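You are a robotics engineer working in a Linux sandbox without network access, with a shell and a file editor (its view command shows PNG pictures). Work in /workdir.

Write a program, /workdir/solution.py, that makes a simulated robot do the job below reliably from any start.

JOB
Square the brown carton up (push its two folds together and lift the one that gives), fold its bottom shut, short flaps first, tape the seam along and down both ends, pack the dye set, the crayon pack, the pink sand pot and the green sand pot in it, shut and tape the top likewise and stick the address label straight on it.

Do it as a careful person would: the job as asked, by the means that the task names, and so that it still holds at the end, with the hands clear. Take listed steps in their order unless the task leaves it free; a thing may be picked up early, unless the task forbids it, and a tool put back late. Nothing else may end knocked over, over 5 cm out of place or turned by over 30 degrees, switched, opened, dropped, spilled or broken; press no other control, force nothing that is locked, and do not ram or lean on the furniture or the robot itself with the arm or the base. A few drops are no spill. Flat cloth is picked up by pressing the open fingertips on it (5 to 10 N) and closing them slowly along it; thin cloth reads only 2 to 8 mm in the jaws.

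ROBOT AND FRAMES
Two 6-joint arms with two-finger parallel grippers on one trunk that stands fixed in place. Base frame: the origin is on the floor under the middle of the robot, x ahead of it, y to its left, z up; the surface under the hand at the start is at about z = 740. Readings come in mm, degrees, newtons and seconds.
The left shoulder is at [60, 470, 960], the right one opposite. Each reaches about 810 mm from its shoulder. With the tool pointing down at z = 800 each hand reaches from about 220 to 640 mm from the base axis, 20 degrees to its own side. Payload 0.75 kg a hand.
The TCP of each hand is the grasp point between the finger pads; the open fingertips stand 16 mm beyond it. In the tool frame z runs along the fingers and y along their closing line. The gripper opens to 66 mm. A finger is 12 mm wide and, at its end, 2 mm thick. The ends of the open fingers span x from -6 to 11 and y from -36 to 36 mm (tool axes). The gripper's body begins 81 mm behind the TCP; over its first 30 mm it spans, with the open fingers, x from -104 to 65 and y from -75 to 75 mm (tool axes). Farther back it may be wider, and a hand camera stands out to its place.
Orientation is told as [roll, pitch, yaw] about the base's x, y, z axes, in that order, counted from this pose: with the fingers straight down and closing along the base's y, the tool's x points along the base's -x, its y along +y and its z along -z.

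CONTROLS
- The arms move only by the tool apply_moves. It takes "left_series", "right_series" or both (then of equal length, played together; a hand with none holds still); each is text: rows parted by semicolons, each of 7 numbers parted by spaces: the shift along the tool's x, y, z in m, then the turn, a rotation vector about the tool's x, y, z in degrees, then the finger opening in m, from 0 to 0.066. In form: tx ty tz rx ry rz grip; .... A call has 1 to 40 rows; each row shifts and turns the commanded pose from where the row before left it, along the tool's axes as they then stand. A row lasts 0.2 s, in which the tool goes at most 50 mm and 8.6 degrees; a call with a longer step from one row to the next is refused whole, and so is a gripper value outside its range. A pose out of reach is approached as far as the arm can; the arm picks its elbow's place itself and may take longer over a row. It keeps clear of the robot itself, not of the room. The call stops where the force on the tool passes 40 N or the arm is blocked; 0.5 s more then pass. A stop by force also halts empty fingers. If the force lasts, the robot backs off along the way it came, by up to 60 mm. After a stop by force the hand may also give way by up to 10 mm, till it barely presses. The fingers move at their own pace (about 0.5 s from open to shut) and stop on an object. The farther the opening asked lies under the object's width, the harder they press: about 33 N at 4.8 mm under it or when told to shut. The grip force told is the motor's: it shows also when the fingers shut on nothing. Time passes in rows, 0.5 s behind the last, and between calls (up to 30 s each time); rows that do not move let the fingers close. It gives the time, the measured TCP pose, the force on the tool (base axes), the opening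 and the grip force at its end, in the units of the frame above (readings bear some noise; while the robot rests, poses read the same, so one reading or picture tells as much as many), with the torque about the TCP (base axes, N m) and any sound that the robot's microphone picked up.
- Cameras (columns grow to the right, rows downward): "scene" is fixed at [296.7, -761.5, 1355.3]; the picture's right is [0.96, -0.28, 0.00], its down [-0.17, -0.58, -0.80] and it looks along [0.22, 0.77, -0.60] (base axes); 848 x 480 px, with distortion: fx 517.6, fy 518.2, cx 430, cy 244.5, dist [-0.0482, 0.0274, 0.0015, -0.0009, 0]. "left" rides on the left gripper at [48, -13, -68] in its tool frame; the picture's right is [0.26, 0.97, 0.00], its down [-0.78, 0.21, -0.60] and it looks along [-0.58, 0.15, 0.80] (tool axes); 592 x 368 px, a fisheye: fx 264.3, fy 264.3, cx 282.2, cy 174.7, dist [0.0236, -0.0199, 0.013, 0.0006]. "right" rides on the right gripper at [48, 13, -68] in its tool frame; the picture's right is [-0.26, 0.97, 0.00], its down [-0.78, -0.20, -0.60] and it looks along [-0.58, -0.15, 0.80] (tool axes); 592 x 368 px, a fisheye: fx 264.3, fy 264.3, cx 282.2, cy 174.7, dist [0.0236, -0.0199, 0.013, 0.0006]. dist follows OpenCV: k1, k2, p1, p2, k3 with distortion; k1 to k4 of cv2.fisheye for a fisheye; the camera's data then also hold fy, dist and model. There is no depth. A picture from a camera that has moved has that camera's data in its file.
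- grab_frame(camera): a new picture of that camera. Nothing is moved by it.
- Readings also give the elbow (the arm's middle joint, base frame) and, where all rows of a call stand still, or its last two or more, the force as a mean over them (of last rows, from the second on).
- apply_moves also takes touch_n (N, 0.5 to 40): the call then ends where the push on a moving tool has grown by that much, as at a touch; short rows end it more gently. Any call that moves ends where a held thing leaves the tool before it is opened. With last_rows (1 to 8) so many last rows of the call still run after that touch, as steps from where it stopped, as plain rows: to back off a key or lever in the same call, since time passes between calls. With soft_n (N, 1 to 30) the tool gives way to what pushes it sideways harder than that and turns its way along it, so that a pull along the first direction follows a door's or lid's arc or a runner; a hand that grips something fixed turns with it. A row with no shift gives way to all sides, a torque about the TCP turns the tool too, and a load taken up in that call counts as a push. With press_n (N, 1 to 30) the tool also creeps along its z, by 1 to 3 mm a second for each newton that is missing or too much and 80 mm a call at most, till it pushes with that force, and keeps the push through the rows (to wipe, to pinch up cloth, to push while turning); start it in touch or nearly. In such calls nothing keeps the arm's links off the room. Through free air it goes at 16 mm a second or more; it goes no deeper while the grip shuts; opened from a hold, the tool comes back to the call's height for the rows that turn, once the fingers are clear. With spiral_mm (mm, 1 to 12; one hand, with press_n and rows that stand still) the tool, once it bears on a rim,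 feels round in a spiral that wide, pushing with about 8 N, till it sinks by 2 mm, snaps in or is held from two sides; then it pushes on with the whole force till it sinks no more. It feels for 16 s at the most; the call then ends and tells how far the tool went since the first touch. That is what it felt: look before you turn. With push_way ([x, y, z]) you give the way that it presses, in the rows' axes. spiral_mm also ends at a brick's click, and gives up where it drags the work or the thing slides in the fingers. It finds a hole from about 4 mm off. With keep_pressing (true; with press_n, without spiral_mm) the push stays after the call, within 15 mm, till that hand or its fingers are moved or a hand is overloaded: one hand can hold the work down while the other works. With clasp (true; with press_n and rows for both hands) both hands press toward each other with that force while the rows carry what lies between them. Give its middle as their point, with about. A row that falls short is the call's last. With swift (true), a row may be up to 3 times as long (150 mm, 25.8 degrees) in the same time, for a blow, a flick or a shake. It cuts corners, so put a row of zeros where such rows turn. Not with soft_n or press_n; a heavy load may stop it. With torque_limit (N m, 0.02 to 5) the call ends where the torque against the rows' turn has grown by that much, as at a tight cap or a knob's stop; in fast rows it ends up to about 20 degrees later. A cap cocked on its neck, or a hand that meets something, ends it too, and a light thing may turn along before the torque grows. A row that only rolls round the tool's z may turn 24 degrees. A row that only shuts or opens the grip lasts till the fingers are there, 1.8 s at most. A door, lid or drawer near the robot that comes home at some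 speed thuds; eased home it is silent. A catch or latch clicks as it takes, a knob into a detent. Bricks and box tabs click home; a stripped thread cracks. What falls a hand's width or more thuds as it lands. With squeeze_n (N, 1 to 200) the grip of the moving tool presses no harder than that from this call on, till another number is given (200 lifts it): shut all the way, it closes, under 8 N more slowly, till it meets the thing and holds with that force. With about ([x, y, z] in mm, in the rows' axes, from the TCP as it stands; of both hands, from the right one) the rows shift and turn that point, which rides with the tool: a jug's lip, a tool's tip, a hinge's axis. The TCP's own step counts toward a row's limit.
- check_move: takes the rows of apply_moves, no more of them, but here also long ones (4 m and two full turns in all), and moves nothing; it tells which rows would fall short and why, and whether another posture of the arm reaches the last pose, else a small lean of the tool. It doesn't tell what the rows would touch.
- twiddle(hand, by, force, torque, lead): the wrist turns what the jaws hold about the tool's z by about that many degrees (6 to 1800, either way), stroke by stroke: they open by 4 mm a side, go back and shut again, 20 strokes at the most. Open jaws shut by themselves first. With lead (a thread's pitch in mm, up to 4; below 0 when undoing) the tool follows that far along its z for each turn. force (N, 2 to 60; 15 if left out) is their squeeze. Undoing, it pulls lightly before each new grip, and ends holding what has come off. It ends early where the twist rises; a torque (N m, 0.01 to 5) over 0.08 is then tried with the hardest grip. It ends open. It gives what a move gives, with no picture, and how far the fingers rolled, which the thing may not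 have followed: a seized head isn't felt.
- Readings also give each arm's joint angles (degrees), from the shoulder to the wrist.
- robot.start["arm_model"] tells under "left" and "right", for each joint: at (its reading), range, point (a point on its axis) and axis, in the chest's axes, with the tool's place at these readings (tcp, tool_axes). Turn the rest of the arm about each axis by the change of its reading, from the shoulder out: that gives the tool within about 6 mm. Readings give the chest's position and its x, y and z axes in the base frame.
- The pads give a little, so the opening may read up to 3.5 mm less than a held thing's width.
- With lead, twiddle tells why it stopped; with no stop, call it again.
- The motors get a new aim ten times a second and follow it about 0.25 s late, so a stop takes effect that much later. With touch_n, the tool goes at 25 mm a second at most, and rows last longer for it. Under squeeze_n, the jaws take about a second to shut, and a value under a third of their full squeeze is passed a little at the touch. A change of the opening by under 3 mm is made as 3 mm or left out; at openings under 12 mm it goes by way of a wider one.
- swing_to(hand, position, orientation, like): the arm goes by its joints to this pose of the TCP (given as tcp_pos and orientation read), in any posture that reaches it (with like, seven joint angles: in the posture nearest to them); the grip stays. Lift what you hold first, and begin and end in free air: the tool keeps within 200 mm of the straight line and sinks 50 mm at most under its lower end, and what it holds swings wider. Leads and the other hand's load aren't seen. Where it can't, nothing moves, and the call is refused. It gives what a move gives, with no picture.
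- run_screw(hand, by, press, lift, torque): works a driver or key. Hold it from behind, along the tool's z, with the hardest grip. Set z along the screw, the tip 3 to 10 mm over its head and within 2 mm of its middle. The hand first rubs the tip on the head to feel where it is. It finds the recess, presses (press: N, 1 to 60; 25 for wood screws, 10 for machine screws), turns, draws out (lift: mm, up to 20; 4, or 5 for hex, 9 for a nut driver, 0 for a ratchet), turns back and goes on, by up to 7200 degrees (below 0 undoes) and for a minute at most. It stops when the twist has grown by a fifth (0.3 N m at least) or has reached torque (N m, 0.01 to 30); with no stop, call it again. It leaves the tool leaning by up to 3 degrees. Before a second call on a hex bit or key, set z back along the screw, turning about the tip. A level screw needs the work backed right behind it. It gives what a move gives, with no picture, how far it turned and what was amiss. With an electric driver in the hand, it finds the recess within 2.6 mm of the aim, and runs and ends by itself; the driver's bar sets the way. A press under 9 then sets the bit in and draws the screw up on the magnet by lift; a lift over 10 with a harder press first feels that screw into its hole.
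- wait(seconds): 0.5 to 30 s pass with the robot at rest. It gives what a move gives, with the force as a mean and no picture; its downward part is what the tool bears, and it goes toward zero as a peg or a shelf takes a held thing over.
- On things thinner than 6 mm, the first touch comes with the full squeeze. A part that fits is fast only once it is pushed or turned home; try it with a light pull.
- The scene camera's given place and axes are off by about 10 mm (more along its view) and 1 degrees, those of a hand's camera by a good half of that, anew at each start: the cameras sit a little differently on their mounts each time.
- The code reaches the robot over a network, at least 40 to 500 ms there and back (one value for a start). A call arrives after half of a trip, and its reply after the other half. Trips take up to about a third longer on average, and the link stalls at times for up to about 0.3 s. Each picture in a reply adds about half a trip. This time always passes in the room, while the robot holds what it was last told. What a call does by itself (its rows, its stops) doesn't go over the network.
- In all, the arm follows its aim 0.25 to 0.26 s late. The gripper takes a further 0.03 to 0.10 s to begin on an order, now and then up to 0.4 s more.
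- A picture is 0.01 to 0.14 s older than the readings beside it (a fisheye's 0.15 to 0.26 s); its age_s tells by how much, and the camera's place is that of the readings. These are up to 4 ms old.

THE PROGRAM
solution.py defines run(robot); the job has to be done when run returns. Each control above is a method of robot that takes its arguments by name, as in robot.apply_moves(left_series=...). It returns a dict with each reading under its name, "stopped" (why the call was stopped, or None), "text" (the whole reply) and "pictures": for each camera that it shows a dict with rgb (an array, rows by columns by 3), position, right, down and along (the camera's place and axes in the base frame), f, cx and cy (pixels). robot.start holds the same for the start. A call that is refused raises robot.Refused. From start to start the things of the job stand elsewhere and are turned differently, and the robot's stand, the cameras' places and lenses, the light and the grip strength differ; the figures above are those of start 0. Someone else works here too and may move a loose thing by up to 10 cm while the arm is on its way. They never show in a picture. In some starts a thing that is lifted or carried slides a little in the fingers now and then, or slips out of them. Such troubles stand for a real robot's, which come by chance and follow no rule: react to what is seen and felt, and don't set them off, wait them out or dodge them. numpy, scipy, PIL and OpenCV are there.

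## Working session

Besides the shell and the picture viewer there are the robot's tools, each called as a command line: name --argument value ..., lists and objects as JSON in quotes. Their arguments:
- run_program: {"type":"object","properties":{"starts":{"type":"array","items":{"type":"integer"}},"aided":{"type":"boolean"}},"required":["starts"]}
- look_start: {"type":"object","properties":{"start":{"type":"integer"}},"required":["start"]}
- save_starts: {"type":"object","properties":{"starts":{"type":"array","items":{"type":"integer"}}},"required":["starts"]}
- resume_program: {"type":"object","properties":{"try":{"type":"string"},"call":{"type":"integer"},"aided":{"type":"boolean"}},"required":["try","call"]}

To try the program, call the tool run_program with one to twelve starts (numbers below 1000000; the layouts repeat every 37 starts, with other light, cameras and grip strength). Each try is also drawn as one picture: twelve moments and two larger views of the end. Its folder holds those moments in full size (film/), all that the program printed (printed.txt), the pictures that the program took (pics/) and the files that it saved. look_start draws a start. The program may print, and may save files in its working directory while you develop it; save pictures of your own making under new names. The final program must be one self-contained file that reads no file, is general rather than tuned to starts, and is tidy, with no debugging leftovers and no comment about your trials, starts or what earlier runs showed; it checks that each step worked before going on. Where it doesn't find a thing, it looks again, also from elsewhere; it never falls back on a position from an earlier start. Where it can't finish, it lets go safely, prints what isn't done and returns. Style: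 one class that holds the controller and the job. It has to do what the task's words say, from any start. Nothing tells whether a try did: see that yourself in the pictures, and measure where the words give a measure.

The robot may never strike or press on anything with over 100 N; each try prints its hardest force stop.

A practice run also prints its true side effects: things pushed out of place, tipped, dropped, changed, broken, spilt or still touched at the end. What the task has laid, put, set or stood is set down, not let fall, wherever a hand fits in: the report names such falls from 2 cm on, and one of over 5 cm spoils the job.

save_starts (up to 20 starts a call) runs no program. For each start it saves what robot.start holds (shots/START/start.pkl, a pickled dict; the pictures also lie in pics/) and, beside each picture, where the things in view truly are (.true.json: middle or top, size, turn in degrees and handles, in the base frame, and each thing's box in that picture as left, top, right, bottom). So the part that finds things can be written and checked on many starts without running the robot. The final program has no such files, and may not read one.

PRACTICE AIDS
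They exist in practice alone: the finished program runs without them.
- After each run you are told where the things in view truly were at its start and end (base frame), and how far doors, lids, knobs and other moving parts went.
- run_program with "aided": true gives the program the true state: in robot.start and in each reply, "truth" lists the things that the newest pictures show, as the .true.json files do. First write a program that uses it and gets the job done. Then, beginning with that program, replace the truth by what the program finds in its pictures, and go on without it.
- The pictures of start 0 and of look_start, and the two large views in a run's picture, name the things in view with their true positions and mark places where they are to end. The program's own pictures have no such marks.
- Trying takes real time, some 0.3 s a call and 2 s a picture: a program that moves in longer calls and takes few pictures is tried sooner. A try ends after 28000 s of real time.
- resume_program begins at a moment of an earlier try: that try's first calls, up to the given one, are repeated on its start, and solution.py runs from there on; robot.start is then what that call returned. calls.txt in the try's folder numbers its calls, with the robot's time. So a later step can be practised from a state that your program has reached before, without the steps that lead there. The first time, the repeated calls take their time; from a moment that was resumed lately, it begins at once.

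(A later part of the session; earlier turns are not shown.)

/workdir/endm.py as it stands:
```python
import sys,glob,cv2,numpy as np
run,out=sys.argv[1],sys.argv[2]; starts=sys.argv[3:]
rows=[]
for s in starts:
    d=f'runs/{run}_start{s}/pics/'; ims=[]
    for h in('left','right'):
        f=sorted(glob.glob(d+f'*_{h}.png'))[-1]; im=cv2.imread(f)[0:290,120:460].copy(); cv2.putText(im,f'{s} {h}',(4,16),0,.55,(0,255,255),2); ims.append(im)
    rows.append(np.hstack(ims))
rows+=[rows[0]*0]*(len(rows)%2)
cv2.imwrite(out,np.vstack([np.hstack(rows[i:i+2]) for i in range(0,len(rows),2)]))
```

```bash
cd /workdir && export OMP_NUM_THREADS=1 && sed -i "s/f=sorted(glob.glob(d+f'\*_{h}.png'))\[-1\]/f=max(glob.glob(d+f'*_{h}.png'),key=lambda p:int(p.split('\/')[-1].split('_')[0]))/" endm.py && python3 endm.py 106 v/e1.png 374 382; head -c 1500 runs/106_start374/calls.txt; echo; ls runs/106_start374/pics | grep png | sort -n | tr '\n' ' '; cat mo.py
```

```text
1 0.9 s apply_moves
2 1.7 s swing_to
3 2.6 s swing_to
4 6.0 s apply_moves
5 6.1 s grab_frame
6 6.4 s grab_frame
7 10.4 s apply_moves
8 10.6 s grab_frame
9 10.8 s grab_frame
10 13.7 s apply_moves
11 13.8 s grab_frame
12 14.1 s grab_frame
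13 18.5 s apply_moves
14 18.7 s grab_frame
15 18.9 s grab_frame
16 22.4 s apply_moves
17 22.5 s grab_frame
18 22.8 s grab_frame
19 25.8 s apply_moves
20 26.0 s grab_frame
21 26.2 s grab_frame
22 30.5 s apply_moves
23 30.6 s grab_frame
24 30.9 s grab_frame
25 36.2 s apply_moves
26 36.4 s grab_frame
27 36.6 s grab_frame
28 62.0 s apply_moves
29 62.9 s swing_to
30 63.8 s swing_to
31 71.3 s apply_moves
32 71.4 s grab_frame
33 75.0 s apply_moves
34 76.3 s apply_moves
35 78.3 s apply_moves
36 78.5 s grab_frame
37 79.7 s apply_moves
38 83.8 s apply_moves
39 85.5 s apply_moves
40 87.4 s apply_moves
41 88.6 s apply_moves
42 90.5 s apply_moves
43 93.9 s apply_moves
44 98.7 s apply_moves
45 98.9 s grab_frame
46 101.4 s apply_moves
47 102.7 s apply_moves
48 104.8 s apply_moves
49 104.9 s grab_frame
50 106.1 s apply_moves
51 110.9 s apply_moves
52 112.3 s apply_moves
53 114.2 s apply_moves
54 115.5 s apply_moves
55 117.4 s apply_moves
56 120.4 s apply_moves
57 123.8 s apply_moves
58 124.0 s grab_frame
59 126.5 s apply_moves
60 127.8 s apply_moves
61 129.9 s apply_moves
62 130.0 s grab_frame
63 131.3 s apply_moves
64 133.4 s apply_moves
65 134.9 s apply_moves
66 136.8 s apply_moves
67 138.1 s apply_moves
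68 139.9 s apply_moves
69 140.9 s apply_moves
70 144.
000_left.png 000_right.png 000_scene.png 006_left.png 007_right.png 009_left.png 010_right.png 013_left.png 014_right.png 016_left.png 018_right.png 020_left.png 021_right.png 024_left.png 025_right.png 027_left.png 028_right.png 032_left.png 033_right.png 040_left.png 045_left.png 057_left.png 062_left.png 074_left.png 078_left.png 089_left.png 090_right.png 100_left.png 101_right.png 111_left.png 112_right.png 122_left.png 123_right.png 133_left.png 134_right.png 143_left.png 144_right.png 153_left.png 154_right.png 164_left.png 165_right.png 174_left.png 175_right.png 184_left.png 185_right.png 194_left.png 195_right.png 204_left.png 205_right.png 218_left.png 219_right.png 222_left.png 223_right.png 227_left.png 228_right.png 236_left.png 237_right.png 246_left.png 247_right.png 256_left.png 257_right.png 266_left.png 267_right.png 276_left.png 277_right.png 285_left.png 286_right.png 295_left.png 296_right.png 305_left.png 306_right.png 314_left.png 315_right.png 324_left.png 325_right.png 334_left.png 335_right.png 347_left.png 348_right.png 351_left.png 352_right.png 356_left.png 357_right.png 365_left.png 366_right.png 375_left.png 376_right.png 384_left.png 385_right.png 394_left.png 395_right.png 403_left.png 404_right.png 414_left.png 415_right.png 423_left.png 424_right.png 433_left.png 434_right.png 442_left.png 443_right.png 452_left.png 453_right.png 461_left.png 462_right.png 475_left.png 476_right.png 479_left.png 480_right.png 483_left.png 484_right.png 492_left.png 493_right.png 502_left.png 503_right.png 511_left.png 512_right.png 520_left.png 521_right.png 530_left.png 531_right.png 545_left.png 546_right.png 549_left.png 550_right.png 553_left.png 554_right.png 563_left.png 564_right.png 580_left.png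 581_right.png 592_left.png 593_right.png 655_left.png 656_right.png 663_left.png 664_right.png 671_right.png 679_left.png 709_left.png 710_right.png 719_left.png 720_right.png 727_right.png 735_left.png 764_left.png 765_right.png 779_left.png 780_right.png 783_left.png 787_left.png 796_left.png 800_left.png 810_left.png 813_left.png 814_right.png 817_left.png 821_left.png 830_left.png 834_left.png 849_left.png 850_right.png 898_left.png 899_right.png 907_right.png 914_left.png 945_left.png 946_right.png 955_left.png 956_right.png 963_right.png 970_left.png 1000_right.png 1003_left.png 1004_right.png 1012_left.png 1030_right.png 1033_right.png 1054_left.png 1055_right.png import cv2,numpy as np,sys
I=[]; cols=int(sys.argv[2])
for n in sys.argv[3:]:
    im=cv2.resize(cv2.imread(f'runs/{sys.argv[1]}/pics/{n[:-1]}_{dict(L="left",R="right")[n[-1]]}.png'),(356,221)); cv2.putText(im,n,(4,16),0,.55,(0,255,255),2); I.append(im)
I+=[I[0]*0]*(-len(I)%cols); cv2.imwrite('v/a.png',np.vstack([np.hstack(I[i:i+cols]) for i in range(0,len(I),cols)]))
```

View /workdir/runs/106_start374/film.png

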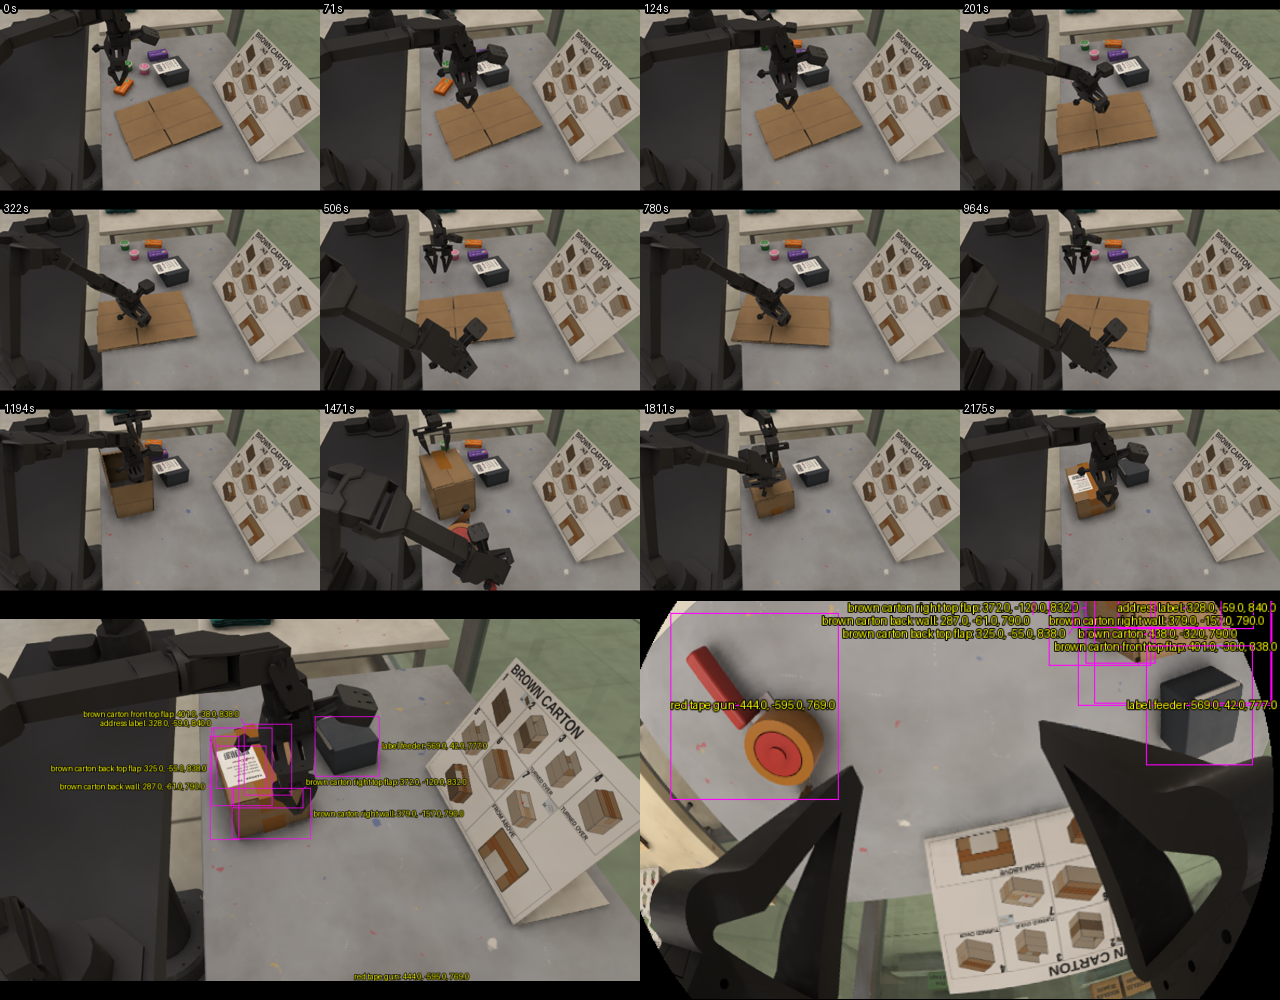

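View /workdir/v/e1.png

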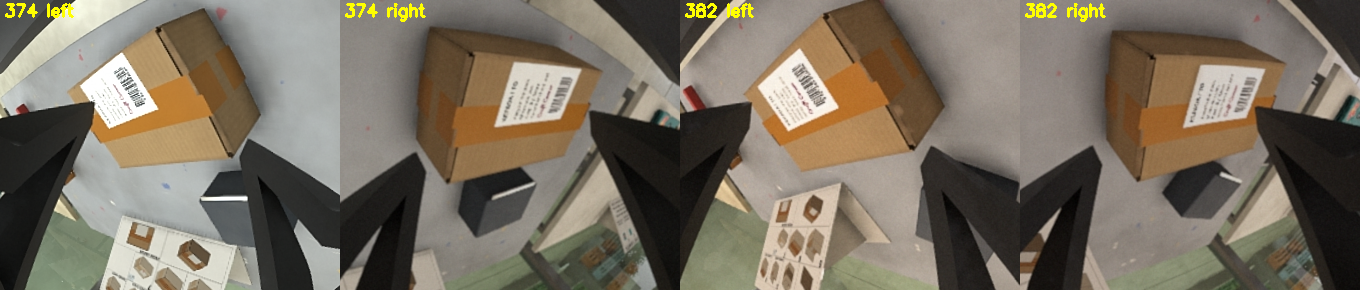

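```bash
cd /workdir && export OMP_NUM_THREADS=1 && python3 mo.py 106_start374 4 090R 101R 112R 123R 134R 144R 154R 165R 175R 185R 195R 205R 237R 247R 257R 267R && cat off.py && cat dev.py | head -120 && sed -n 1,200p src/f_find.py
```

```text
"""offline helpers: load a saved hand picture with the controller's state"""
import sys,glob; sys.path.insert(0,'/workdir')
from dev import *
def load(f):
    v,T,st,where,pose=pickle.load(open(f,'rb')); s=Packer.__new__(Packer); s.__dict__.update(st); s.T=T; s.where=where; s.rp=pose
    if hasattr(s,'yaw'): s.set_carton(s.middle,s.yaw)
    return s,v
def draw(s,v,im,parts,c=(0,255,255),k=1):
    o,A=s.camera(v)
    for P in parts:
        from scipy.spatial import ConvexHull
        L=unit(P-o); F=frame(L.mean(0),A[:,0]); Q=L@F; H=ConvexHull(Q[:,:2]/np.maximum(Q[:,2:],.02)).vertices
        E=np.vstack([np.linspace(P[a],P[b],12) for a,b in zip(H,np.roll(H,-1))]); cv2.polylines(im,[np.int32(k*pixels(v,(E-o)@A))],True,c,1)
def gunpose(s):
    from scipy.optimize import least_squares
    t=s.T['red tape gun']; G=vec(*t['centre']); hd=vec(*t['handles'][0])-G; R0=s.rp[1]@GUN_AXES
    f=lambda x:(lambda R:np.r_[R@vec(-93.4,-17,0)-hd,np.degrees(np.arccos(np.clip(R[2,2],-1,1)))-t['tilt'],np.hypot(*R[:2,0])*wrap(bearing(R[:,0])-t['yaw'])])(turn(x)@R0)
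    return G,turn(least_squares(f,np.zeros(3)+.01).x)@R0
def show(I,c):
    I=list(I); I+=[I[0]*0]*(-len(I)%c); cv2.imwrite('/workdir/v/a.png',np.vstack([np.hstack(I[k:k+c]) for k in range(0,len(I),c)]))
import json
def state(d,n):
    s=Packer.__new__(Packer); s.__dict__.update(pickle.loads(pickle.load(open(f'/workdir/runs/{d}/states.pkl','rb'))[n])); return s
def views_of(d,lo=1,hi=40):
    """hand pictures of a run as views, with the numbers of their calls"""
    S=pickle.load(open(f'/workdir/runs/{d}/states.pkl','rb')); out=[]
    C=[l for l in open(f'/workdir/runs/{d}/calls.txt')]
    for f in sorted(glob.glob(f'/workdir/runs/{d}/pics/*_left.json')+glob.glob(f'/workdir/runs/{d}/pics/*_right.json')):
        n=int(f.split('/')[-1][:3]); h=f.split('_')[-1][:-5]
        if not lo<=n<=hi: continue
        j=json.load(open(f)); best=None
        for k in range(max(1,n-25),n+1):
            if k not in S: continue
            r=pickle.loads(S[k])['reply']; q=np.delete(vec(*r[h+'_joint angles']),2); p,R=forward(h,q)[:2]; m=R.T@(vec(*j['position'])-p)
            A=np.column_stack([j[x] for x in('right','down','along')]); e=size(m-vec(48,-13 if h=='left' else 13,-84))+100*size(R.T@A[:,2]-vec(-.58,.15 if h=='left' else -.15,.8))
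            if best is None or e<best[0]-1e-6: best=e,k,q,m,R.T@A
        out.append(dict(j,rgb=cv2.imread(f[:-4]+'png')[...,::-1].copy(),hand=h,q=best[2],mount=best[3:],n=best[1],e=best[0]))
    return out
def raw_views(d,start,nums):
    """hand pictures of an unaided run; the joints are worked back from the camera's place"""
    st=pickle.load(open(f'/workdir/shots/{start}/start.pkl','rb')); out=[]
    for f in sorted(glob.glob(f'/workdir/runs/{d}/pics/*_left.json')+glob.glob(f'/workdir/runs/{d}/pics/*_right.json')):
        n=int(f.split('/')[-1][:3]); h=f.split('_')[-1][:-5]
        if n not in nums: continue
        P=st['pictures'][h]; p,R=forward(h,np.delete(vec(*st[h+'_joint angles']),2))[:2]; m=R.T@(vec(*P['position'])-p),R.T@np.column_stack([P[x] for x in('right','down','along')])
        j=json.load(open(f)); A=np.column_stack([j[x] for x in('right','down','along')]); R=Rotation.from_matrix(A@m[1].T).as_matrix(); p=vec(*j['position'])-R@m[0]
        out.append(dict(j,rgb=cv2.imread(f[:-4]+'png')[...,::-1].copy(),hand=h,q=inverse(h,p,R)[0],mount=m,n=n))
    return out
"""dev wrapper round job.Packer: logging, truth, states"""
import sys,os,pickle,time,traceback,subprocess
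sys.path.insert(0,'/workdir')
from job import *
import job
np.set_printoptions(precision=1,suppress=True,linewidth=200)
DRY=bool(os.environ.get('DRY'))
CAL9={'left':vec(1.11,.45,-.46,-2.86,-1.78,.58,2.4,3.07,-.39,.43,-.1,-.06),'right':vec(.39,.48,-.6,-1.98,-.66,2.39,9.97,1.57,-7.78,.44,-.07,.1)}
def cloud(h,st):
    p,R,e,w=forward(h,st['q']); P=np.vstack([fingers(st['grip']),BODY])@R.T+p
    return P,np.vstack([np.linspace(p-130*R[:,2],w,4),np.linspace(w,e,10)])
GP=np.vstack(GUN+[box(-42,135,-58,24,-29,-29)[:6]])-vec(-39,-17,-20)
TMAX=1750; STATES={}; T0=time.time()
def load_state(state):
    if isinstance(state,tuple): return pickle.loads(pickle.load(open(f'/workdir/runs/{state[0]}/states.pkl','rb'))[state[1]])
    return pickle.load(open(f'/workdir/st/{state}.pkl','rb'))
class D(Packer):
    verbose=1
    def __init__(s,robot,state=None):
        if not DRY: sys.stdout=open('log.txt','w',buffering=1)
        s.n=0; s.T={}; s.last=''
        Packer.__init__(s,robot); s.note(robot.start)
        if state: s.__dict__.update(load_state(state)); s.__dict__.pop('verbose',0)
        if isinstance(state,tuple): s.n=state[1]
    def note(s,r):
        for t in r.get('truth',[]):
            n=t['name']
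            if n=='sand pot':
                old=[k for k in s.T if k.startswith('sand pot')]; near=sorted((size(vec(*s.T[k]['centre'])-t['centre']),k) for k in old)
                n=near[0][1] if near and (near[0][0]<30 or len(old)>1) else 'sand pot %d'%len(old)
            s.T[n]=t
    def where(s):
        return next((f'{x.name}:{x.lineno}' for x in traceback.extract_stack()[::-1] if x.name not in('where','call','move','go','fly','plan','check','settle','sight_gun','gun_sits','show','raised','wrapper','look')),'')
    def plan(s,paths,*a,**k):
        S=Packer.plan(s,paths,*a,**k)
        if DRY:
            w=set(); n=len(next(iter(S.values())))
            for i in range(n):
                C={h:cloud(h,S[h][i] if h in S else s.state[h]) for h in HANDS}; d=lambda A,B:np.linalg.norm(A[:,None]-B[None],axis=2).min()
                g=min(d(C['left'][0],C['right'][0])-8,d(C['left'][0],C['right'][1])-40,d(C['left'][1],C['right'][0])-40,d(C['left'][1],C['right'][1])-75)
                if g<15: w.add('HANDS NEAR %d'%(g//10*10))
                for h in S:
                    q=S[h][i]['q']; wr=forward(h,q)[3]
                    if q[2]<BENT-6: w.add(h+' STRETCHED')
                    if spare(q)<2: w.add(h+' LIMIT')
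                    if abs(q[4])<10 and not (len(a)>2 and a[2] is not None): w.add(h+' SINGULAR')
                    if gap(C[h][0],[DECK])<15 or (wr[0]<212 and wr[2]<880): w.add(h+' DECK')
                    if C[h][0][20:,2].min()<745: w.add(h+' TABLE')
                    if h=='right' and s.lever[h].any() and not s.where().startswith(('take_gun','set_down','leave_gun')):
                        P=S[h][i]['p']+GP@(S[h][i]['R']@GUN_AXES).T
                        if P[:,2].min()<TABLE+22: w.add('GUN LOW %d'%((P[:,2].min()-TABLE)//5*5))
                        if gap(P,s.others())<30: w.add('GUN NEAR THING')
            if hasattr(s,'W'): s.W|={x+'@'+s.where().split(':')[0] for x in w}
            elif w or os.environ.get('Q'): print('  ',s.where(),n,*sorted(w),*[np.round(S[h][-1]['q']).astype(int) for h in S])
        return S
    def check(s,good,trouble):
        if not DRY: Packer.check(s,good,trouble)
    def call(s,name,**kw):
        r=Packer.call(s,name,**kw); s.n+=1; s.note(r)
        if DRY: return r
        if s.reply['time_s']>TMAX: raise TimeoutError('time cap')
        STATES[s.n]=pickle.dumps({**{k:v for k,v in s.__dict__.items() if k not in('robot','views','reply')},'reply':{k:v for k,v in s.reply.items() if k not in('pictures','truth')}})
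        if name in('apply_moves','wait'):
            if s.verbose or r['stopped']:
                print(f"[{s.n}|{s.reply['time_s']:.0f}] {s.where()}",*[s.show(h) for h in HANDS if h+'_series' in kw],(r['stopped'] or '')[:130]+s.roller(),r.get('heard',''),end=''); c=s.cartons(); print('' if c==s.last else ' | '+c); s.last=c
            x={k:r[k] for k in r if not k.startswith(('left','right','chest','stopped in')) and k not in('stopped','text','time_s','truth','pictures','stops so far','heard')}
            if x and name!='wait': print('     ',str(x)[:160])
        return r
    def show(s,h):
        p,R=s.pose(h); i=lambda v:','.join('%.0f'%x for x in v); return f"{h[0]} {i(p)} e {i(p-s.want(h))} g{s.opening(h):.0f} F{size(s.force(h)):.0f}"
    def cartons(s):
        o=[f"{''.join(w[0] for w in k.split()[2:])}{t['now']:.0f}" for k,t in s.T.items() if k.startswith('brown carton ') and 'now' in t and abs(t['now'])>3.5 and k[13:] not in('back wall','right wall')]
        t=s.T.get('brown carton')
        if not t or 'brown carton back wall' not in s.T: return ''
        return '%.0f,%.0f,%.0f y%.0f t%.0f '%(*(vec(*t['centre'])+s.T['brown carton back wall']['centre'])/2,t['yaw'],t['tilt'])+' '.join(sorted(o))
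    def save(s,name):
        if DRY: return
        pickle.dump({k:v for k,v in s.__dict__.items() if k not in('robot','views')},open(f'/workdir/st/{name}.pkl','wb')); print('SAVED',name,'call',s.n,os.getcwd())
    def pic(s,cam): return s.call('grab_frame',camera=cam)['pictures'][cam]
    def take_stock(s):
        if DRY:
            s.things,s.edges=pickle.load(open(f'/workdir/lay/{s.robot.arg}.pkl','rb')); s.things['tape gun']['lie']=FLAT; label,s.flat=s.things['label'],s.things.pop('flat carton')
            s.things['feeder']=block(label['p']+26*heading(label['yaw']+90),label['yaw'],(120,118,74)); return
        s.verbose=0; Packer.take_stock(s); s.verbose=1; pickle.dump(({**s.things,'flat carton':s.flat},s.edges),open('lay.pkl','wb')); print('EDGES',s.edges,'ERR',s.error)
    def choose_station(s):
        z=Packer.choose_station(s); s.zones=z; print('STATION',s.station,s.aside,s.landing); return z
    def choose_place(s,o):
        p=Packer.choose_place(s,o); f=s.flat; s.place=dict(p); print('PLACE',vec(*f['p'][:2],f['yaw']),'->',vec(*p['p'][:2],p['yaw'])); return p
    def park(s,n,z):
        a=s.things[n]['p']; s.zones=z; Packer.park(s,n,z); print('PARKED',n,a[:2],s.things[n]['p'][:2])
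    def go_on(s,first=0,last=99):
        for i,(n,f) in enumerate(s.steps()):
            if first<=i<=last:
                if not DRY: print('STEP',i,n,'call',s.n,'wall %.0f cpu %.0f'%(time.time()-T0,time.process_time()))
                f()
        s.let_go()
        if not DRY: print('END call',s.n)
    def tfind(s,name):
        if name=='flat carton':
            t=s.T['brown carton']; return block(vec(*t['centre'][:2],TABLE)+75*heading(t['yaw']),t['yaw'],SIZES[name])
        t=s.T[{'tape gun':'red tape gun','pink sand pot':'sand pot 0','green sand pot':'sand pot 1','label':'address label'}.get(name,name)]
        b=block(vec(*t['centre'][:2],TABLE),t['yaw'],SIZES[name])
        return b
    def find_carton(s,form,angle=0,hands=HANDS):
        if DRY:
            rg=np.random.default_rng(s.n+int(os.environ.get('SEED',0))*1000); J=float(os.environ.get('JIT',0))
            jit=J*rg.uniform(-1,1,4)*{'lying':(5,5,2,2),'standing':(22,22,14,4),'bottom':(12,12,8,0),'top':(12,12,8,0),'open':(12,12,5,0)}[form]
            s.fit=lambda v,c,sh,g,st:(vec(*g)+(jit if len(g)==4 else 0),1,1); s.look=lambda h:None
            return Packer.find_carton(s,form,angle,hands)
        g=(*s.middle[:2],s.yaw); a=Packer.find_carton(s,form,angle,hands); t=s.T['brown carton']; b=vec(*s.T['brown carton back wall']['centre']); yaw=s.yaw+wrap(t['yaw']-s.yaw,180)
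        c=vec(*t['centre']) if form=='lying' else b-76.75*heading(yaw+90) if form=='standing' else (b+t['centre'])/2
        s.gauge=(s.middle-c)*(1,1,0); print('   CARTON',form,'guess',vec(*g),'seen',vec(*s.middle[:2],s.yaw,a),'err',vec(*(s.middle-c)[:2],s.yaw-yaw),'share %.2f'%s.share,s.cartons())
        if form=='open': print('   GOODS',*[f"{k} {(vec(*g['centre'])-c)@heading(s.yaw):.0f},{(vec(*g['centre'])-c)@s.f:.0f},{g['centre'][2]-740:.0f} y{wrap(g['yaw']-s.yaw-90,180):.0f} t{g.get('tilt',0):.0f};" for k,g in s.T.items() if k.startswith(('sand pot','dye set','crayon pack')) and 'yaw' in g])
        return a
    def fit(s,*a):
        r=Packer.fit(s,*a); s.share=r[1]; s.best=r[0]; s.fits=getattr(s,'fits',[])[-4:]+['%d/%.2f'%(r[2]/100,r[1])]
        if a[1]=='white' and not a[3][0]: print('   LABEL ON',r)
        return r
    def locate(s,views,name,*a):
        if DRY: return s.things.setdefault(name,s.gun_home)

    # ------------------------------------------------------------------ finding things

    def balance(self, views):
        """Takes the table's grey as the measure of each camera's colours."""
        for hand in HANDS:
            seen = np.reshape([self.sample(v, v["rgb"], floor_grid(TABLE)[30:75, 40:220]) for v in views if v["hand"] == hand], (-1, 3))
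            top = seen.max(1)
            self.grey[hand] = np.median(seen[(top > .6 * np.percentile(top, 75)) & (np.ptp(seen, axis=1) < .22 * top)], axis=0)

    def sample(self, view, image, points):
        origin, axes = self.camera(view)
        return cv2.remap(image, np.float32(pixels(view, (points - origin) @ axes)), None, cv2.INTER_LINEAR)

    def evidence(self, view, colour):
        """A picture of 1 where it shows the colour, of -1 where it shows another, and of 0 where it tells nothing."""
        rgb = cv2.GaussianBlur(np.float32(view["rgb"] / self.grey[view["hand"]]), (3, 3), .7)
        hue, strength, light = cv2.split(cv2.cvtColor(rgb, cv2.COLOR_RGB2HSV))

        def shows(name):
            return np.any([((hue - h0) % 360 <= h1 - h0) & (s0 <= strength) & (strength <= s1) & (v0 <= light) & (light <= v1)
                           for h0, h1, s0, s1, v0, v1 in COLOURS[name]], axis=0)

        own = cv2.morphologyEx(np.uint8(shows(colour)), cv2.MORPH_CLOSE, np.ones((3, 3)))
        enclosed = cv2.drawContours(0 * own, cv2.findContours(own, cv2.RETR_EXTERNAL, cv2.CHAIN_APPROX_SIMPLE)[0], -1, 1, cv2.FILLED)
        silent = enclosed | shows("dark") | shows("white") & (colour != LOOKS["tape gun"][0])
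        return np.float32(np.where(own, 1, np.where(silent, 0, -1)))

    def plan_view(self, views, colour, height):
        """What the pictures tell of a colour at each place over the table."""
        layers = np.array([self.sample(v, self.evidence(v, colour), floor_grid(height)) for v in views])
        return layers.sum(0) / (abs(layers).sum(0) + .5)

    def fit(self, views, colour, shape, guess, steps, rounds=3):
        """Varies the numbers of a shape, a list of convex parts, till its outline covers the colour best in all pictures.

        Gives the numbers, the share (from -1 to 1) by which the pictures agree inside that outline, and the sum of that.
        """
        points, sights = np.vstack(shape(*guess)), []
        middle, radius = (points.min(0) + points.max(0)) / 2, size(np.ptp(points, axis=0)) / 2 + 30
        for view in views:
            origin, axes = self.camera(view)
            axes, half = frame(middle - origin, axes[:, 0]), np.tan(np.arcsin(min(radius / size(middle - origin), .88)))
            lines = np.stack(np.broadcast_arrays(*np.meshgrid(*[np.linspace(-half, half, 201)] * 2), 1), -1)
            sights.append((origin, axes, half, self.sample(view, self.evidence(view, colour), origin + lines @ axes.T)))

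        def covered(numbers):
            parts, inside = shape(*numbers), []
            for origin, axes, half, seen in sights:
                mask = np.zeros((201, 201), np.uint8)
                for part in parts:
                    P = (part - origin) @ axes
                    cv2.fillConvexPoly(mask, cv2.convexHull(np.int32(1600 * (P[:, :2] / np.maximum(P[:, 2:], 5) / half + 1))), 1, shift=4)
                inside.append(seen[mask > 0])
            return np.concatenate(inside)

        best, score = vec(*guess), covered(guess).sum()
        moves = np.diag(steps)[np.nonzero(steps)]
        for scale in (4, 2, 1, .5, .25):
            for _ in range(12):
                before = score
                for move in np.vstack([moves, -moves]) * scale:
                    tried = covered(best + move).sum()
                    if tried > score:
                        best, score = best + move, tried
                if score == before:
                    break
        if rounds > 1 and abs(np.vstack(shape(*best)) - points).max() > 20:
            return self.fit(views, colour, shape, best, steps, rounds - 1)
        inside = covered(best)
        return best, score / (abs(inside).sum() + .1 * len(inside) / len(views) + 1), score

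    def locate(self, views, name, within=np.inf):
        """Searches for a thing, anywhere and however it lies, or near where it was. Notes and gives it as a block, or gives None."""
        colour, height, lies = LOOKS[name]
        seen, places, found = self.plan_view(views, colour, TABLE + height), floor_grid(TABLE).reshape(-1, 3), []
        was, gun, yaws = self.things.get(name, block(O, 0, O)), name == "tape gun", range(0, 360, 10)
        near = np.linalg.norm(places - was["p"], axis=1) < within
        if gun:
            near &= (places[:, 0] > self.edges[0] + 15) & (places[:, 1] < -100)
        if within < np.inf:
            lies, yaws = {FLAT: lies[FLAT]}, yaws if name in GOODS else was["yaw"] + np.arange(-40, 41, 10)
        for lie, parts in lies.items():
            def shape(x, y, yaw):
                return [vec(x, y, TABLE) + part @ turn(yaw * Z).T for part in parts]

            tries = []
            for yaw in yaws:
                mask = np.zeros((101, 101), np.float32)
                for part in shape(0, 0, yaw):
                    cv2.fillConvexPoly(mask, cv2.convexHull(np.int32(part[:, 1::-1] / CELL + 50.5)), 1)
                mask = 1.7 * mask - .7 * cv2.dilate(mask, np.ones((7, 7)))
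                match = cv2.filter2D(seen, -1, mask, borderType=cv2.BORDER_CONSTANT).ravel()[near]
                tries.append((match.max(), *places[near][match.argmax(), :2], yaw))
            numbers, share, score = self.fit(views, colour, shape, max(tries)[1:], (2, 2, 0 if "pot" in name else 2))
            found.append((score * abs(share) * (1 if gun or lie == FLAT else .8), share, *numbers, lie))
        _, share, x, y, yaw, lie = max(found, key=lambda fit: fit[0])
        if share < (.3 if gun else .15):
            return None
        yaw = wrap(yaw) if gun else wrap(yaw + 60, 180) - 60 if name == "flat carton" else wrap(yaw + 90, 180) - 90
        dims = SIZES[name] if gun or lie == FLAT else np.ptp(lies[lie][0], axis=0)
        self.things[name] = block(vec(x, y, TABLE), yaw, dims, lie=lie)
        return self.things[name]

    def search(self, hand, name):
        """Looks for a thing from high over the hand's half of the table, and from other places if that doesn't show it."""
        views, m = [], MIRROR[hand]
        for stands in (((440, -560, 160), (250, -430, 180), (440, -300, 200), (400, -150, 220)),
                       ((300, -620, 200), (520, -440, 220), (280, -250, 150))):
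            for x, y, side in stands:
                self.fly(**{hand: self.facing(hand, m * vec(330, y, 1050), m * vec(x, y, TABLE), m[1] * side)}, over=1040, hold=2)
                views.append(self.look(hand))
            if self.locate(views, name):
                return self.things[name]
        raise RuntimeError(f"the {name} isn't to be seen")

    def hover(self, hand, name, pose, over):
        """Takes a hand to its waypoint pose(thing) over a thing and finds that anew. Gives it, or None if it has been moved."""
        before = pose(self.things[name])
        self.fly(**{**{h: self.rest(h) for h in HANDS if not self.state[h]["push"].any()}, hand: before}, over=over, hold=2)
        thing = self.locate([self.look(hand)], name, 130)
        if not thing:
            self.search(hand, name)
        elif size(pose(thing)["p"] - before["p"]) < 14 and size(turn_of(pose(thing)["R"].T @ before["R"])) < 10:
            return thing
        return None

    def look_at(self, centre, aside=-50, hands=HANDS):
        """Pictures of a place on the carton from its ends."""
        self.fly(**{h: self.facing(h, centre + vec(aside, -190, 170) * MIRROR[h], centre, 225 * MIRROR[h][1]) for h in hands},
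                 over=centre[2] + 130, hold=2)
        return list(map(self.look, hands))

    def find_carton(self, form, angle=0, hands=HANDS):
        """Corrects the carton's place. Gives the angle of its walls or of its long flaps."""
        def shape(x, y, yaw, angle):
            return [vec(x, y, TABLE) + part @ turn(yaw * Z).T for part in carton_parts(form, angle)]

        points, views = np.vstack(shape(*self.middle[:2], self.yaw, angle)), []
        for aside in (-50, 20):
            views += self.look_at(vec(*points.mean(0)[:2], points[:, 2].max() - 70), aside, hands)
            (x, y, yaw, angle), share, _ = self.fit(views, "brown", shape, (*self.middle[:2], self.yaw, angle), (2, 2, 1, 2))
            if share > .7 and len(views) > 1:
                break
        self.check(share > .6, "the carton isn't where and as it should be")
        self.set_carton(vec(x, y), yaw)
        return angle

    def table_edges(self, views):
        """The x of the table's front edge and the y of its left edge."""
        seen, grid = self.plan_view(views, "grey", TABLE), floor_grid(TABLE)
        front = np.cumsum(np.percentile(seen[:40, 60:226], 85, axis=1)).argmin()
        left = 200 + np.cumsum(np.percentile(seen[front + 4:front + 50], 70, axis=0)[200:]).argmax()
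        return grid[front, left, :2]
```

View /workdir/v/a.png

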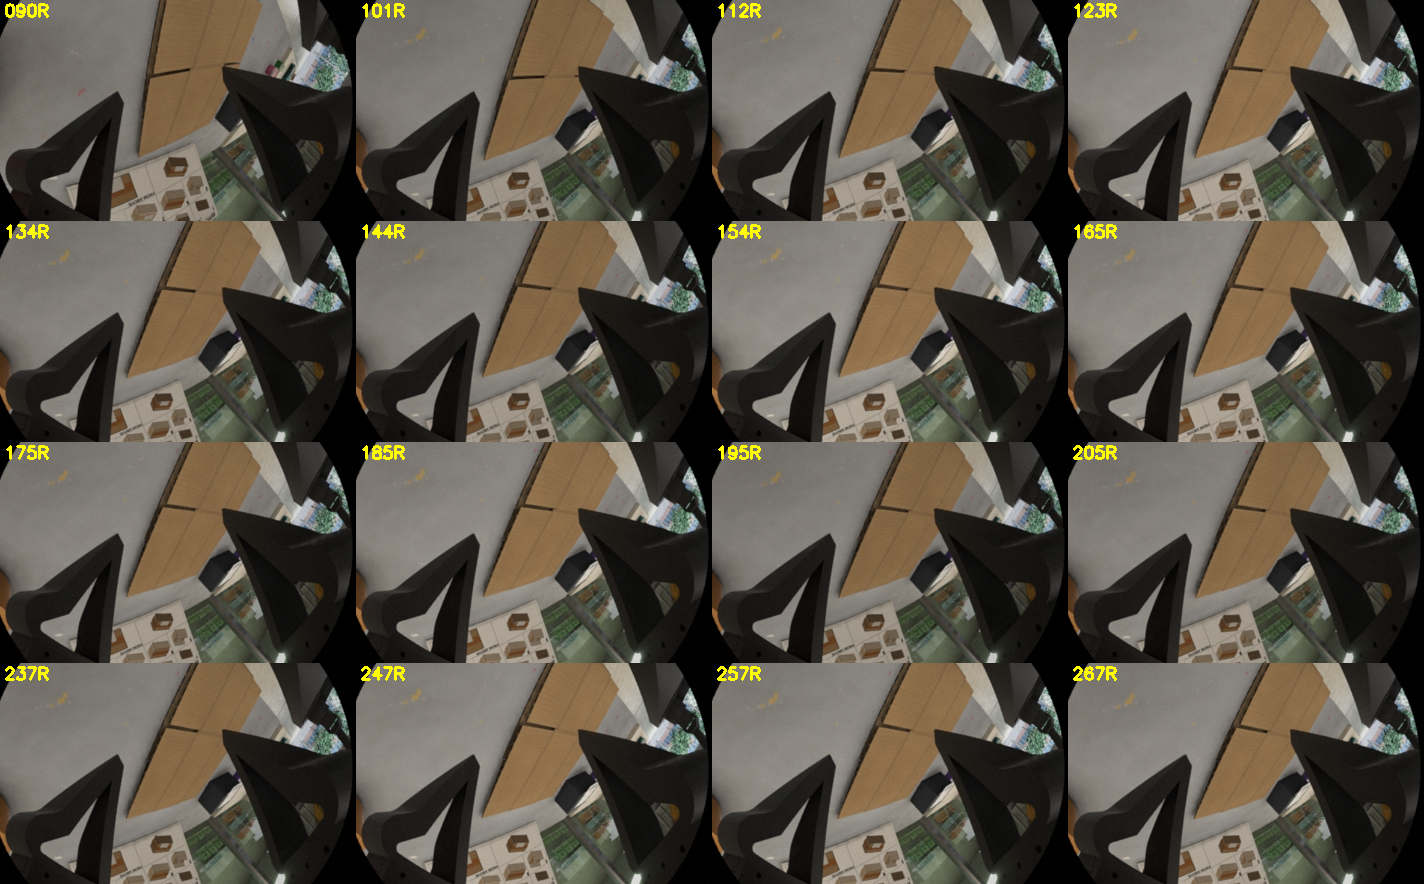

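save_starts --starts '[374]'

```text
shots/374: start.pkl, pics/000_scene.true.json, pics/000_right.true.json, pics/000_left.true.json
```

```bash
cd /workdir
cat lies.py | head -30; cat src/c_init.py; cat src/e_sight.py; cat plan.py
```

```text
"""scores of the lies of the boxes on saved pictures"""
import sys; sys.path.insert(0,'/workdir')
from off import *
from multiprocessing import Pool
def scores(s,views,name):
    out=[]; old=Packer.fit
    def fit(v,c,sh,g,st,rounds=3):
        r=old(s,v,c,sh,g,st,rounds)
        if rounds==3: out.append(r)
        return r
    s.fit=fit; s.things={}; b=Packer.locate(s,views,name); del s.fit
    sc=vec(*[r[2]*abs(r[1]) for r in out])
    return f"{name[:3]} {b and b['lie']==FLAT or b and b['lie']} {np.round(100*sc/sc[0]).astype(int)} sh {[round(r[1],2) for r in out]}"
def blank():
    s=Packer.__new__(Packer); s.error={h:np.zeros(12) for h in HANDS}; s.grey={}; s.things={}; s.resync=lambda h:0; return s
def one(d):
    views,T=pickle.load(open(f'{d}/survey.pkl','rb')); s=blank(); s.calibrate(views); s.balance(views)
    L=[v for v in views if v['hand']=='left']
    return d+' '+str(np.round(L[0]['mount'][0],2))+'\n'+'\n'.join('   '+' | '.join(scores(s,V,n) for n in('dye set','crayon pack')) for V in (views,L[1::2]))
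if __name__=='__main__':
    for r in Pool(2).map(one,sorted(glob.glob('runs/077*'))): print(r)


class Packer:
    """The controller and the job."""

    def __init__(self, robot):
        self.robot, self.reply, self.heard = robot, robot.start, ""
        self.error = {h: np.zeros(12) for h in HANDS}          # joint offsets, then the camera's shift and turn
        self.trim = {h: np.zeros(6) for h in HANDS}
        self.lever = {h: O for h in HANDS}                     # where a push acts, in the tool's axes
        self.state = {h: dict(grip=66.) for h in HANDS}
        self.slant, self.trouble = 2, ""                       # of the carton's walls; what last went wrong
        self.stiffness = 0                                     # how often the flat carton has stayed shut
        self.askew = dict.fromkeys(GOODS, 0)                   # how often running a thing has sat badly in the fingers
        self.aim, self.unsure, self.things, self.grey, self.gun_home = {}, set(), {}, {}, None
        self.trail, self.creased = [], False                   # the held tape gun's way out; whether the back flap is folded
        for h in HANDS:
            self.resync(h)

    # ------------------------------------------------------------------ cameras

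    def look(self, hand):
        """Takes a picture with a resting hand's camera."""
        picture = self.call("grab_frame", camera=hand)["pictures"][hand]
        q = self.read_joints(hand)
        p, R = forward(hand, q)[:2]
        axes = np.column_stack([picture[k] for k in ("right", "down", "along")])
        return dict(picture, hand=hand, q=q, opening=self.opening(hand), mount=(R.T @ (picture["position"] - p), R.T @ axes))

    def camera(self, view):
        """The calibrated place and axes of the camera that took a picture."""
        error = self.error[view["hand"]]
        p, R = forward(view["hand"], view["q"] + error[:6] + view.get("play", 0))[:2]
        return p + R @ (view["mount"][0] + error[6:9]), R @ turn(error[9:]) @ view["mount"][1]

    def facing(self, hand, p, target, side):
        """A waypoint at p, or as near as the hand gets, from which its camera, on the side with that bearing, sees target."""
        for _ in range(20):
            R = frame(target - p, heading(side)) @ turn(18 * Y)
            if self.reaches(hand, p, R, 1):
                break
            p = p + .12 * (self.rest(hand)["p"] - p) * (1, 1, 0)
        return goal(p, R, 66)

    def rest(self, hand):
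        return goal(MIRROR[hand] * vec(400, -330, 1000), lean(X, 5), 66)

    def survey(self):
        """Circles both hands over the table and photographs it from many postures."""
        views = []
        for k, side in enumerate((50, -30, 20, -70, -10, 40, -55, 70)):
            out = vec(70 * cos(45 * k), 140 * sin(45 * k), 90 * (k % 2))
            self.fly(self.facing("left", vec(360, 200, 945) + out, vec(450, 110 + out[1] / 2, TABLE), 180 + side),
                     self.facing("right", vec(360, -300, 945) + out, vec(450, -280 + out[1] / 2, TABLE), 180 - side),
                     over=None if k else 1000, hold=2)
            views += map(self.look, HANDS)
        return views

    def matches(self, views):
        """The sight lines, in the cameras' axes, of the spots that two pictures have in common, and those pictures' numbers."""
        sift, spots, found = cv2.SIFT_create(1200, contrastThreshold=.02), [], []
        for view in views:
            grey = cv2.cvtColor(view["rgb"], cv2.COLOR_RGB2GRAY)
            lit = cv2.blur(grey, (9, 9)) > .4 * np.percentile(grey, 75)
            points, marks = sift.detectAndCompute(grey, cv2.erode(np.uint8(lit), np.ones((5, 5))))
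            lines = sight_lines(view, vec(*[k.pt for k in points]) - .25)
            origin, axes = self.camera(view)
            spots.append((origin, lines, lines @ axes.T, np.sqrt(marks / marks.sum(1, keepdims=True))))
        for i, (origin_i, own_i, lines_i, marks_i) in enumerate(spots):
            for j, (origin_j, own_j, lines_j, marks_j) in enumerate(spots[:i]):
                base = unit(origin_j - origin_i)
                possible = (abs(unit(np.cross(lines_i, base)) @ lines_j.T) < .2) & ((lines_i @ base)[:, None] > lines_j @ base - .1)
                unlike = np.sqrt(np.maximum(2 - 2 * possible * (marks_i @ marks_j.T), 0))
                best, (first, second) = unlike.argmin(1), np.partition(unlike, 1, axis=1)[:, :2].T
                good = (first < np.minimum(.72 * second, .45)) & (unlike.argmin(0)[best] == np.arange(len(best)))
                found.append((own_i[good], own_j[best[good]], np.tile([i, j], (good.sum(), 1))))
        return [np.vstack(column) for column in zip(*found)]

    def calibrate(self, views):
        """Finds the joints' offsets and the cameras' mounts with which the pictures' sight lines meet, those of the table on it."""
        def misses(a, b, base):
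            """By how many pixels two sight lines miss each other, and how high over the first camera they come nearest."""
            na, nb, across = np.cross(base, a), np.cross(base, b), np.cross(a, b)
            return np.stack([views[0]["f"] * (na * b).sum(1) / np.sqrt((na ** 2 + nb ** 2).sum(1)),
                             a[:, 2] * (nb * across).sum(1) / ((across ** 2).sum(1) + 1e-6)])

        own_a, own_b, pairs = self.matches(views)
        n, e = len(views), 1e-4
        x, effect = np.zeros(24 + 6 * n), np.zeros((6 * n, 24 + 6 * n))
        prior = 1 / np.r_[[1.5, 1, 1, 2.5, 2.5, 2.5, 5, 5, 5, .5, .5, .5] * 2, [.08] * 6 * n] ** 2
        for i, view in enumerate(views):
            rows, k = slice(6 * i, 6 * i + 6), 12 * HANDS.index(view["hand"])
            effect[rows, k:k + 6] = effect[rows, 24 + 6 * i:30 + 6 * i] = jacobian(view["hand"], view["q"], view["mount"][0])
            effect[rows, k + 6:k + 12] = np.kron(np.eye(2), forward(view["hand"], view["q"])[1])
        cells = np.repeat(np.arange(2 * len(pairs)), 12), np.tile((6 * pairs[:, :, None] + np.arange(6)).ravel(), 2)
        for scale in (20, 15, 10, 7, 5, 4, 3, 2, 1.5, 1, 1, 1, 1, 1, 1):
            origins, axes = (np.array(v)[pairs] for v in zip(*map(self.camera, views)))
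            a, b = np.einsum("nij,nj->ni", axes[:, 0], own_a), np.einsum("nij,nj->ni", axes[:, 1], own_b)
            base = origins[:, 1] - origins[:, 0]
            off = misses(a, b, base)
            shift, turn_a, turn_b = (np.stack([(misses(*nudged(e * d)) - off) / e for d in np.eye(3)], -1) for nudged in (
                lambda d: (a, b, base + d), lambda d: (a @ turn(d).T, b, base), lambda d: (a, b @ turn(d).T, base)))
            off[1] += origins[:, 0, 2] - TABLE
            weight = np.tile(1 / (1 + (off[0] / scale) ** 2) / scale, (2, 1))
            weight[1] *= (scale < 3) * (abs(off[1]) < 5) * (abs((a * b).sum(1)) < .98) / (1 + (off[1] / 2 / scale) ** 2)
            slopes = np.dstack([vec(O, Z)[:, None] - shift, turn_a, shift, turn_b]) * weight[..., None]
            J = sparse.csr_matrix((slopes.ravel(), cells), (off.size, 6 * n))
            x -= np.linalg.solve(effect.T @ (J.T @ J @ effect) + np.diag(prior), effect.T @ (J.T @ (weight * off).ravel()) + prior * x)
            self.error = dict(zip(HANDS, x[:24].reshape(2, 12).copy()))
            for view, play in zip(views, x[24:].reshape(n, 6).copy()):
                view["play"] = play
        for hand in HANDS:
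            self.resync(hand)
        self.check(np.mean(abs(off[0]) < 1.5) > .5, "the pictures of the table don't agree")
"""plan.py last starts...: dry run of the job on stored layouts, with a drawing"""
import sys,os; sys.path.insert(0,'/workdir')
from sweep import *
import copy
def one(i):
    s=D(Mock(str(i))); s.W=set(); o=io.StringIO(); s.take_stock(); T0=copy.deepcopy({**s.things,'f':s.flat}); t=time.time()
    with contextlib.redirect_stdout(o):
        s.check=lambda g,t:g or ('room' in t or 'no hand' in t) and 1/0 if 0 else (None if g or not('room' in t or 'no hand' in t) else Packer.check(s,g,'   '+t[6:]))
        tr(s,s.make_room); T1=copy.deepcopy(s.things)
        tr(s,lambda:s.go_on(2,int(sys.argv[1])))
    im=np.full((230,560,3),255,np.uint8); px=lambda P:np.int32(np.c_[(560-P[:,1])/2.4,(720-P[:,0])/2.4])
    def dr(b,c,t=1): cv2.polylines(im,[cv2.convexHull(px(corners(b)))],True,c,t)
    for b in getattr(s,'zones',[]): dr(b,(200,200,200))
    for b in T0.values(): dr(b,(255,0,0))
    for b in T1.values(): dr(b,(0,0,255))
    dr(s.place,(0,160,0)); cv2.polylines(im,[px(vec((720,s.edges[1]),s.edges,(s.edges[0],-780)))],False,0); cv2.putText(im,str(i),(5,15),0,.5,0)
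    W=sorted(w for w in s.W if not w.startswith(('HANDS NEAR 10','HANDS NEAR 0@fold_long')))
    return f'{i} '+' '.join(l for l in o.getvalue().split('\n') if l.startswith(('STA','PLA')))+f" parks {o.getvalue().count('PARKED')} {time.time()-t:.0f}s "+'; '.join(W).replace('HANDS NEAR','HN'),im
if __name__=='__main__':
    R=Pool(2).map(one,[int(a) for a in sys.argv[2:]])
    for o,_ in R: print(o)
    I=[r[1] for r in R]; I+=[I[0]*0]*(-len(I)%3); cv2.imwrite('/workdir/v/a.png',np.vstack([np.hstack(I[k:k+3]) for k in range(0,len(I),3)]))
```

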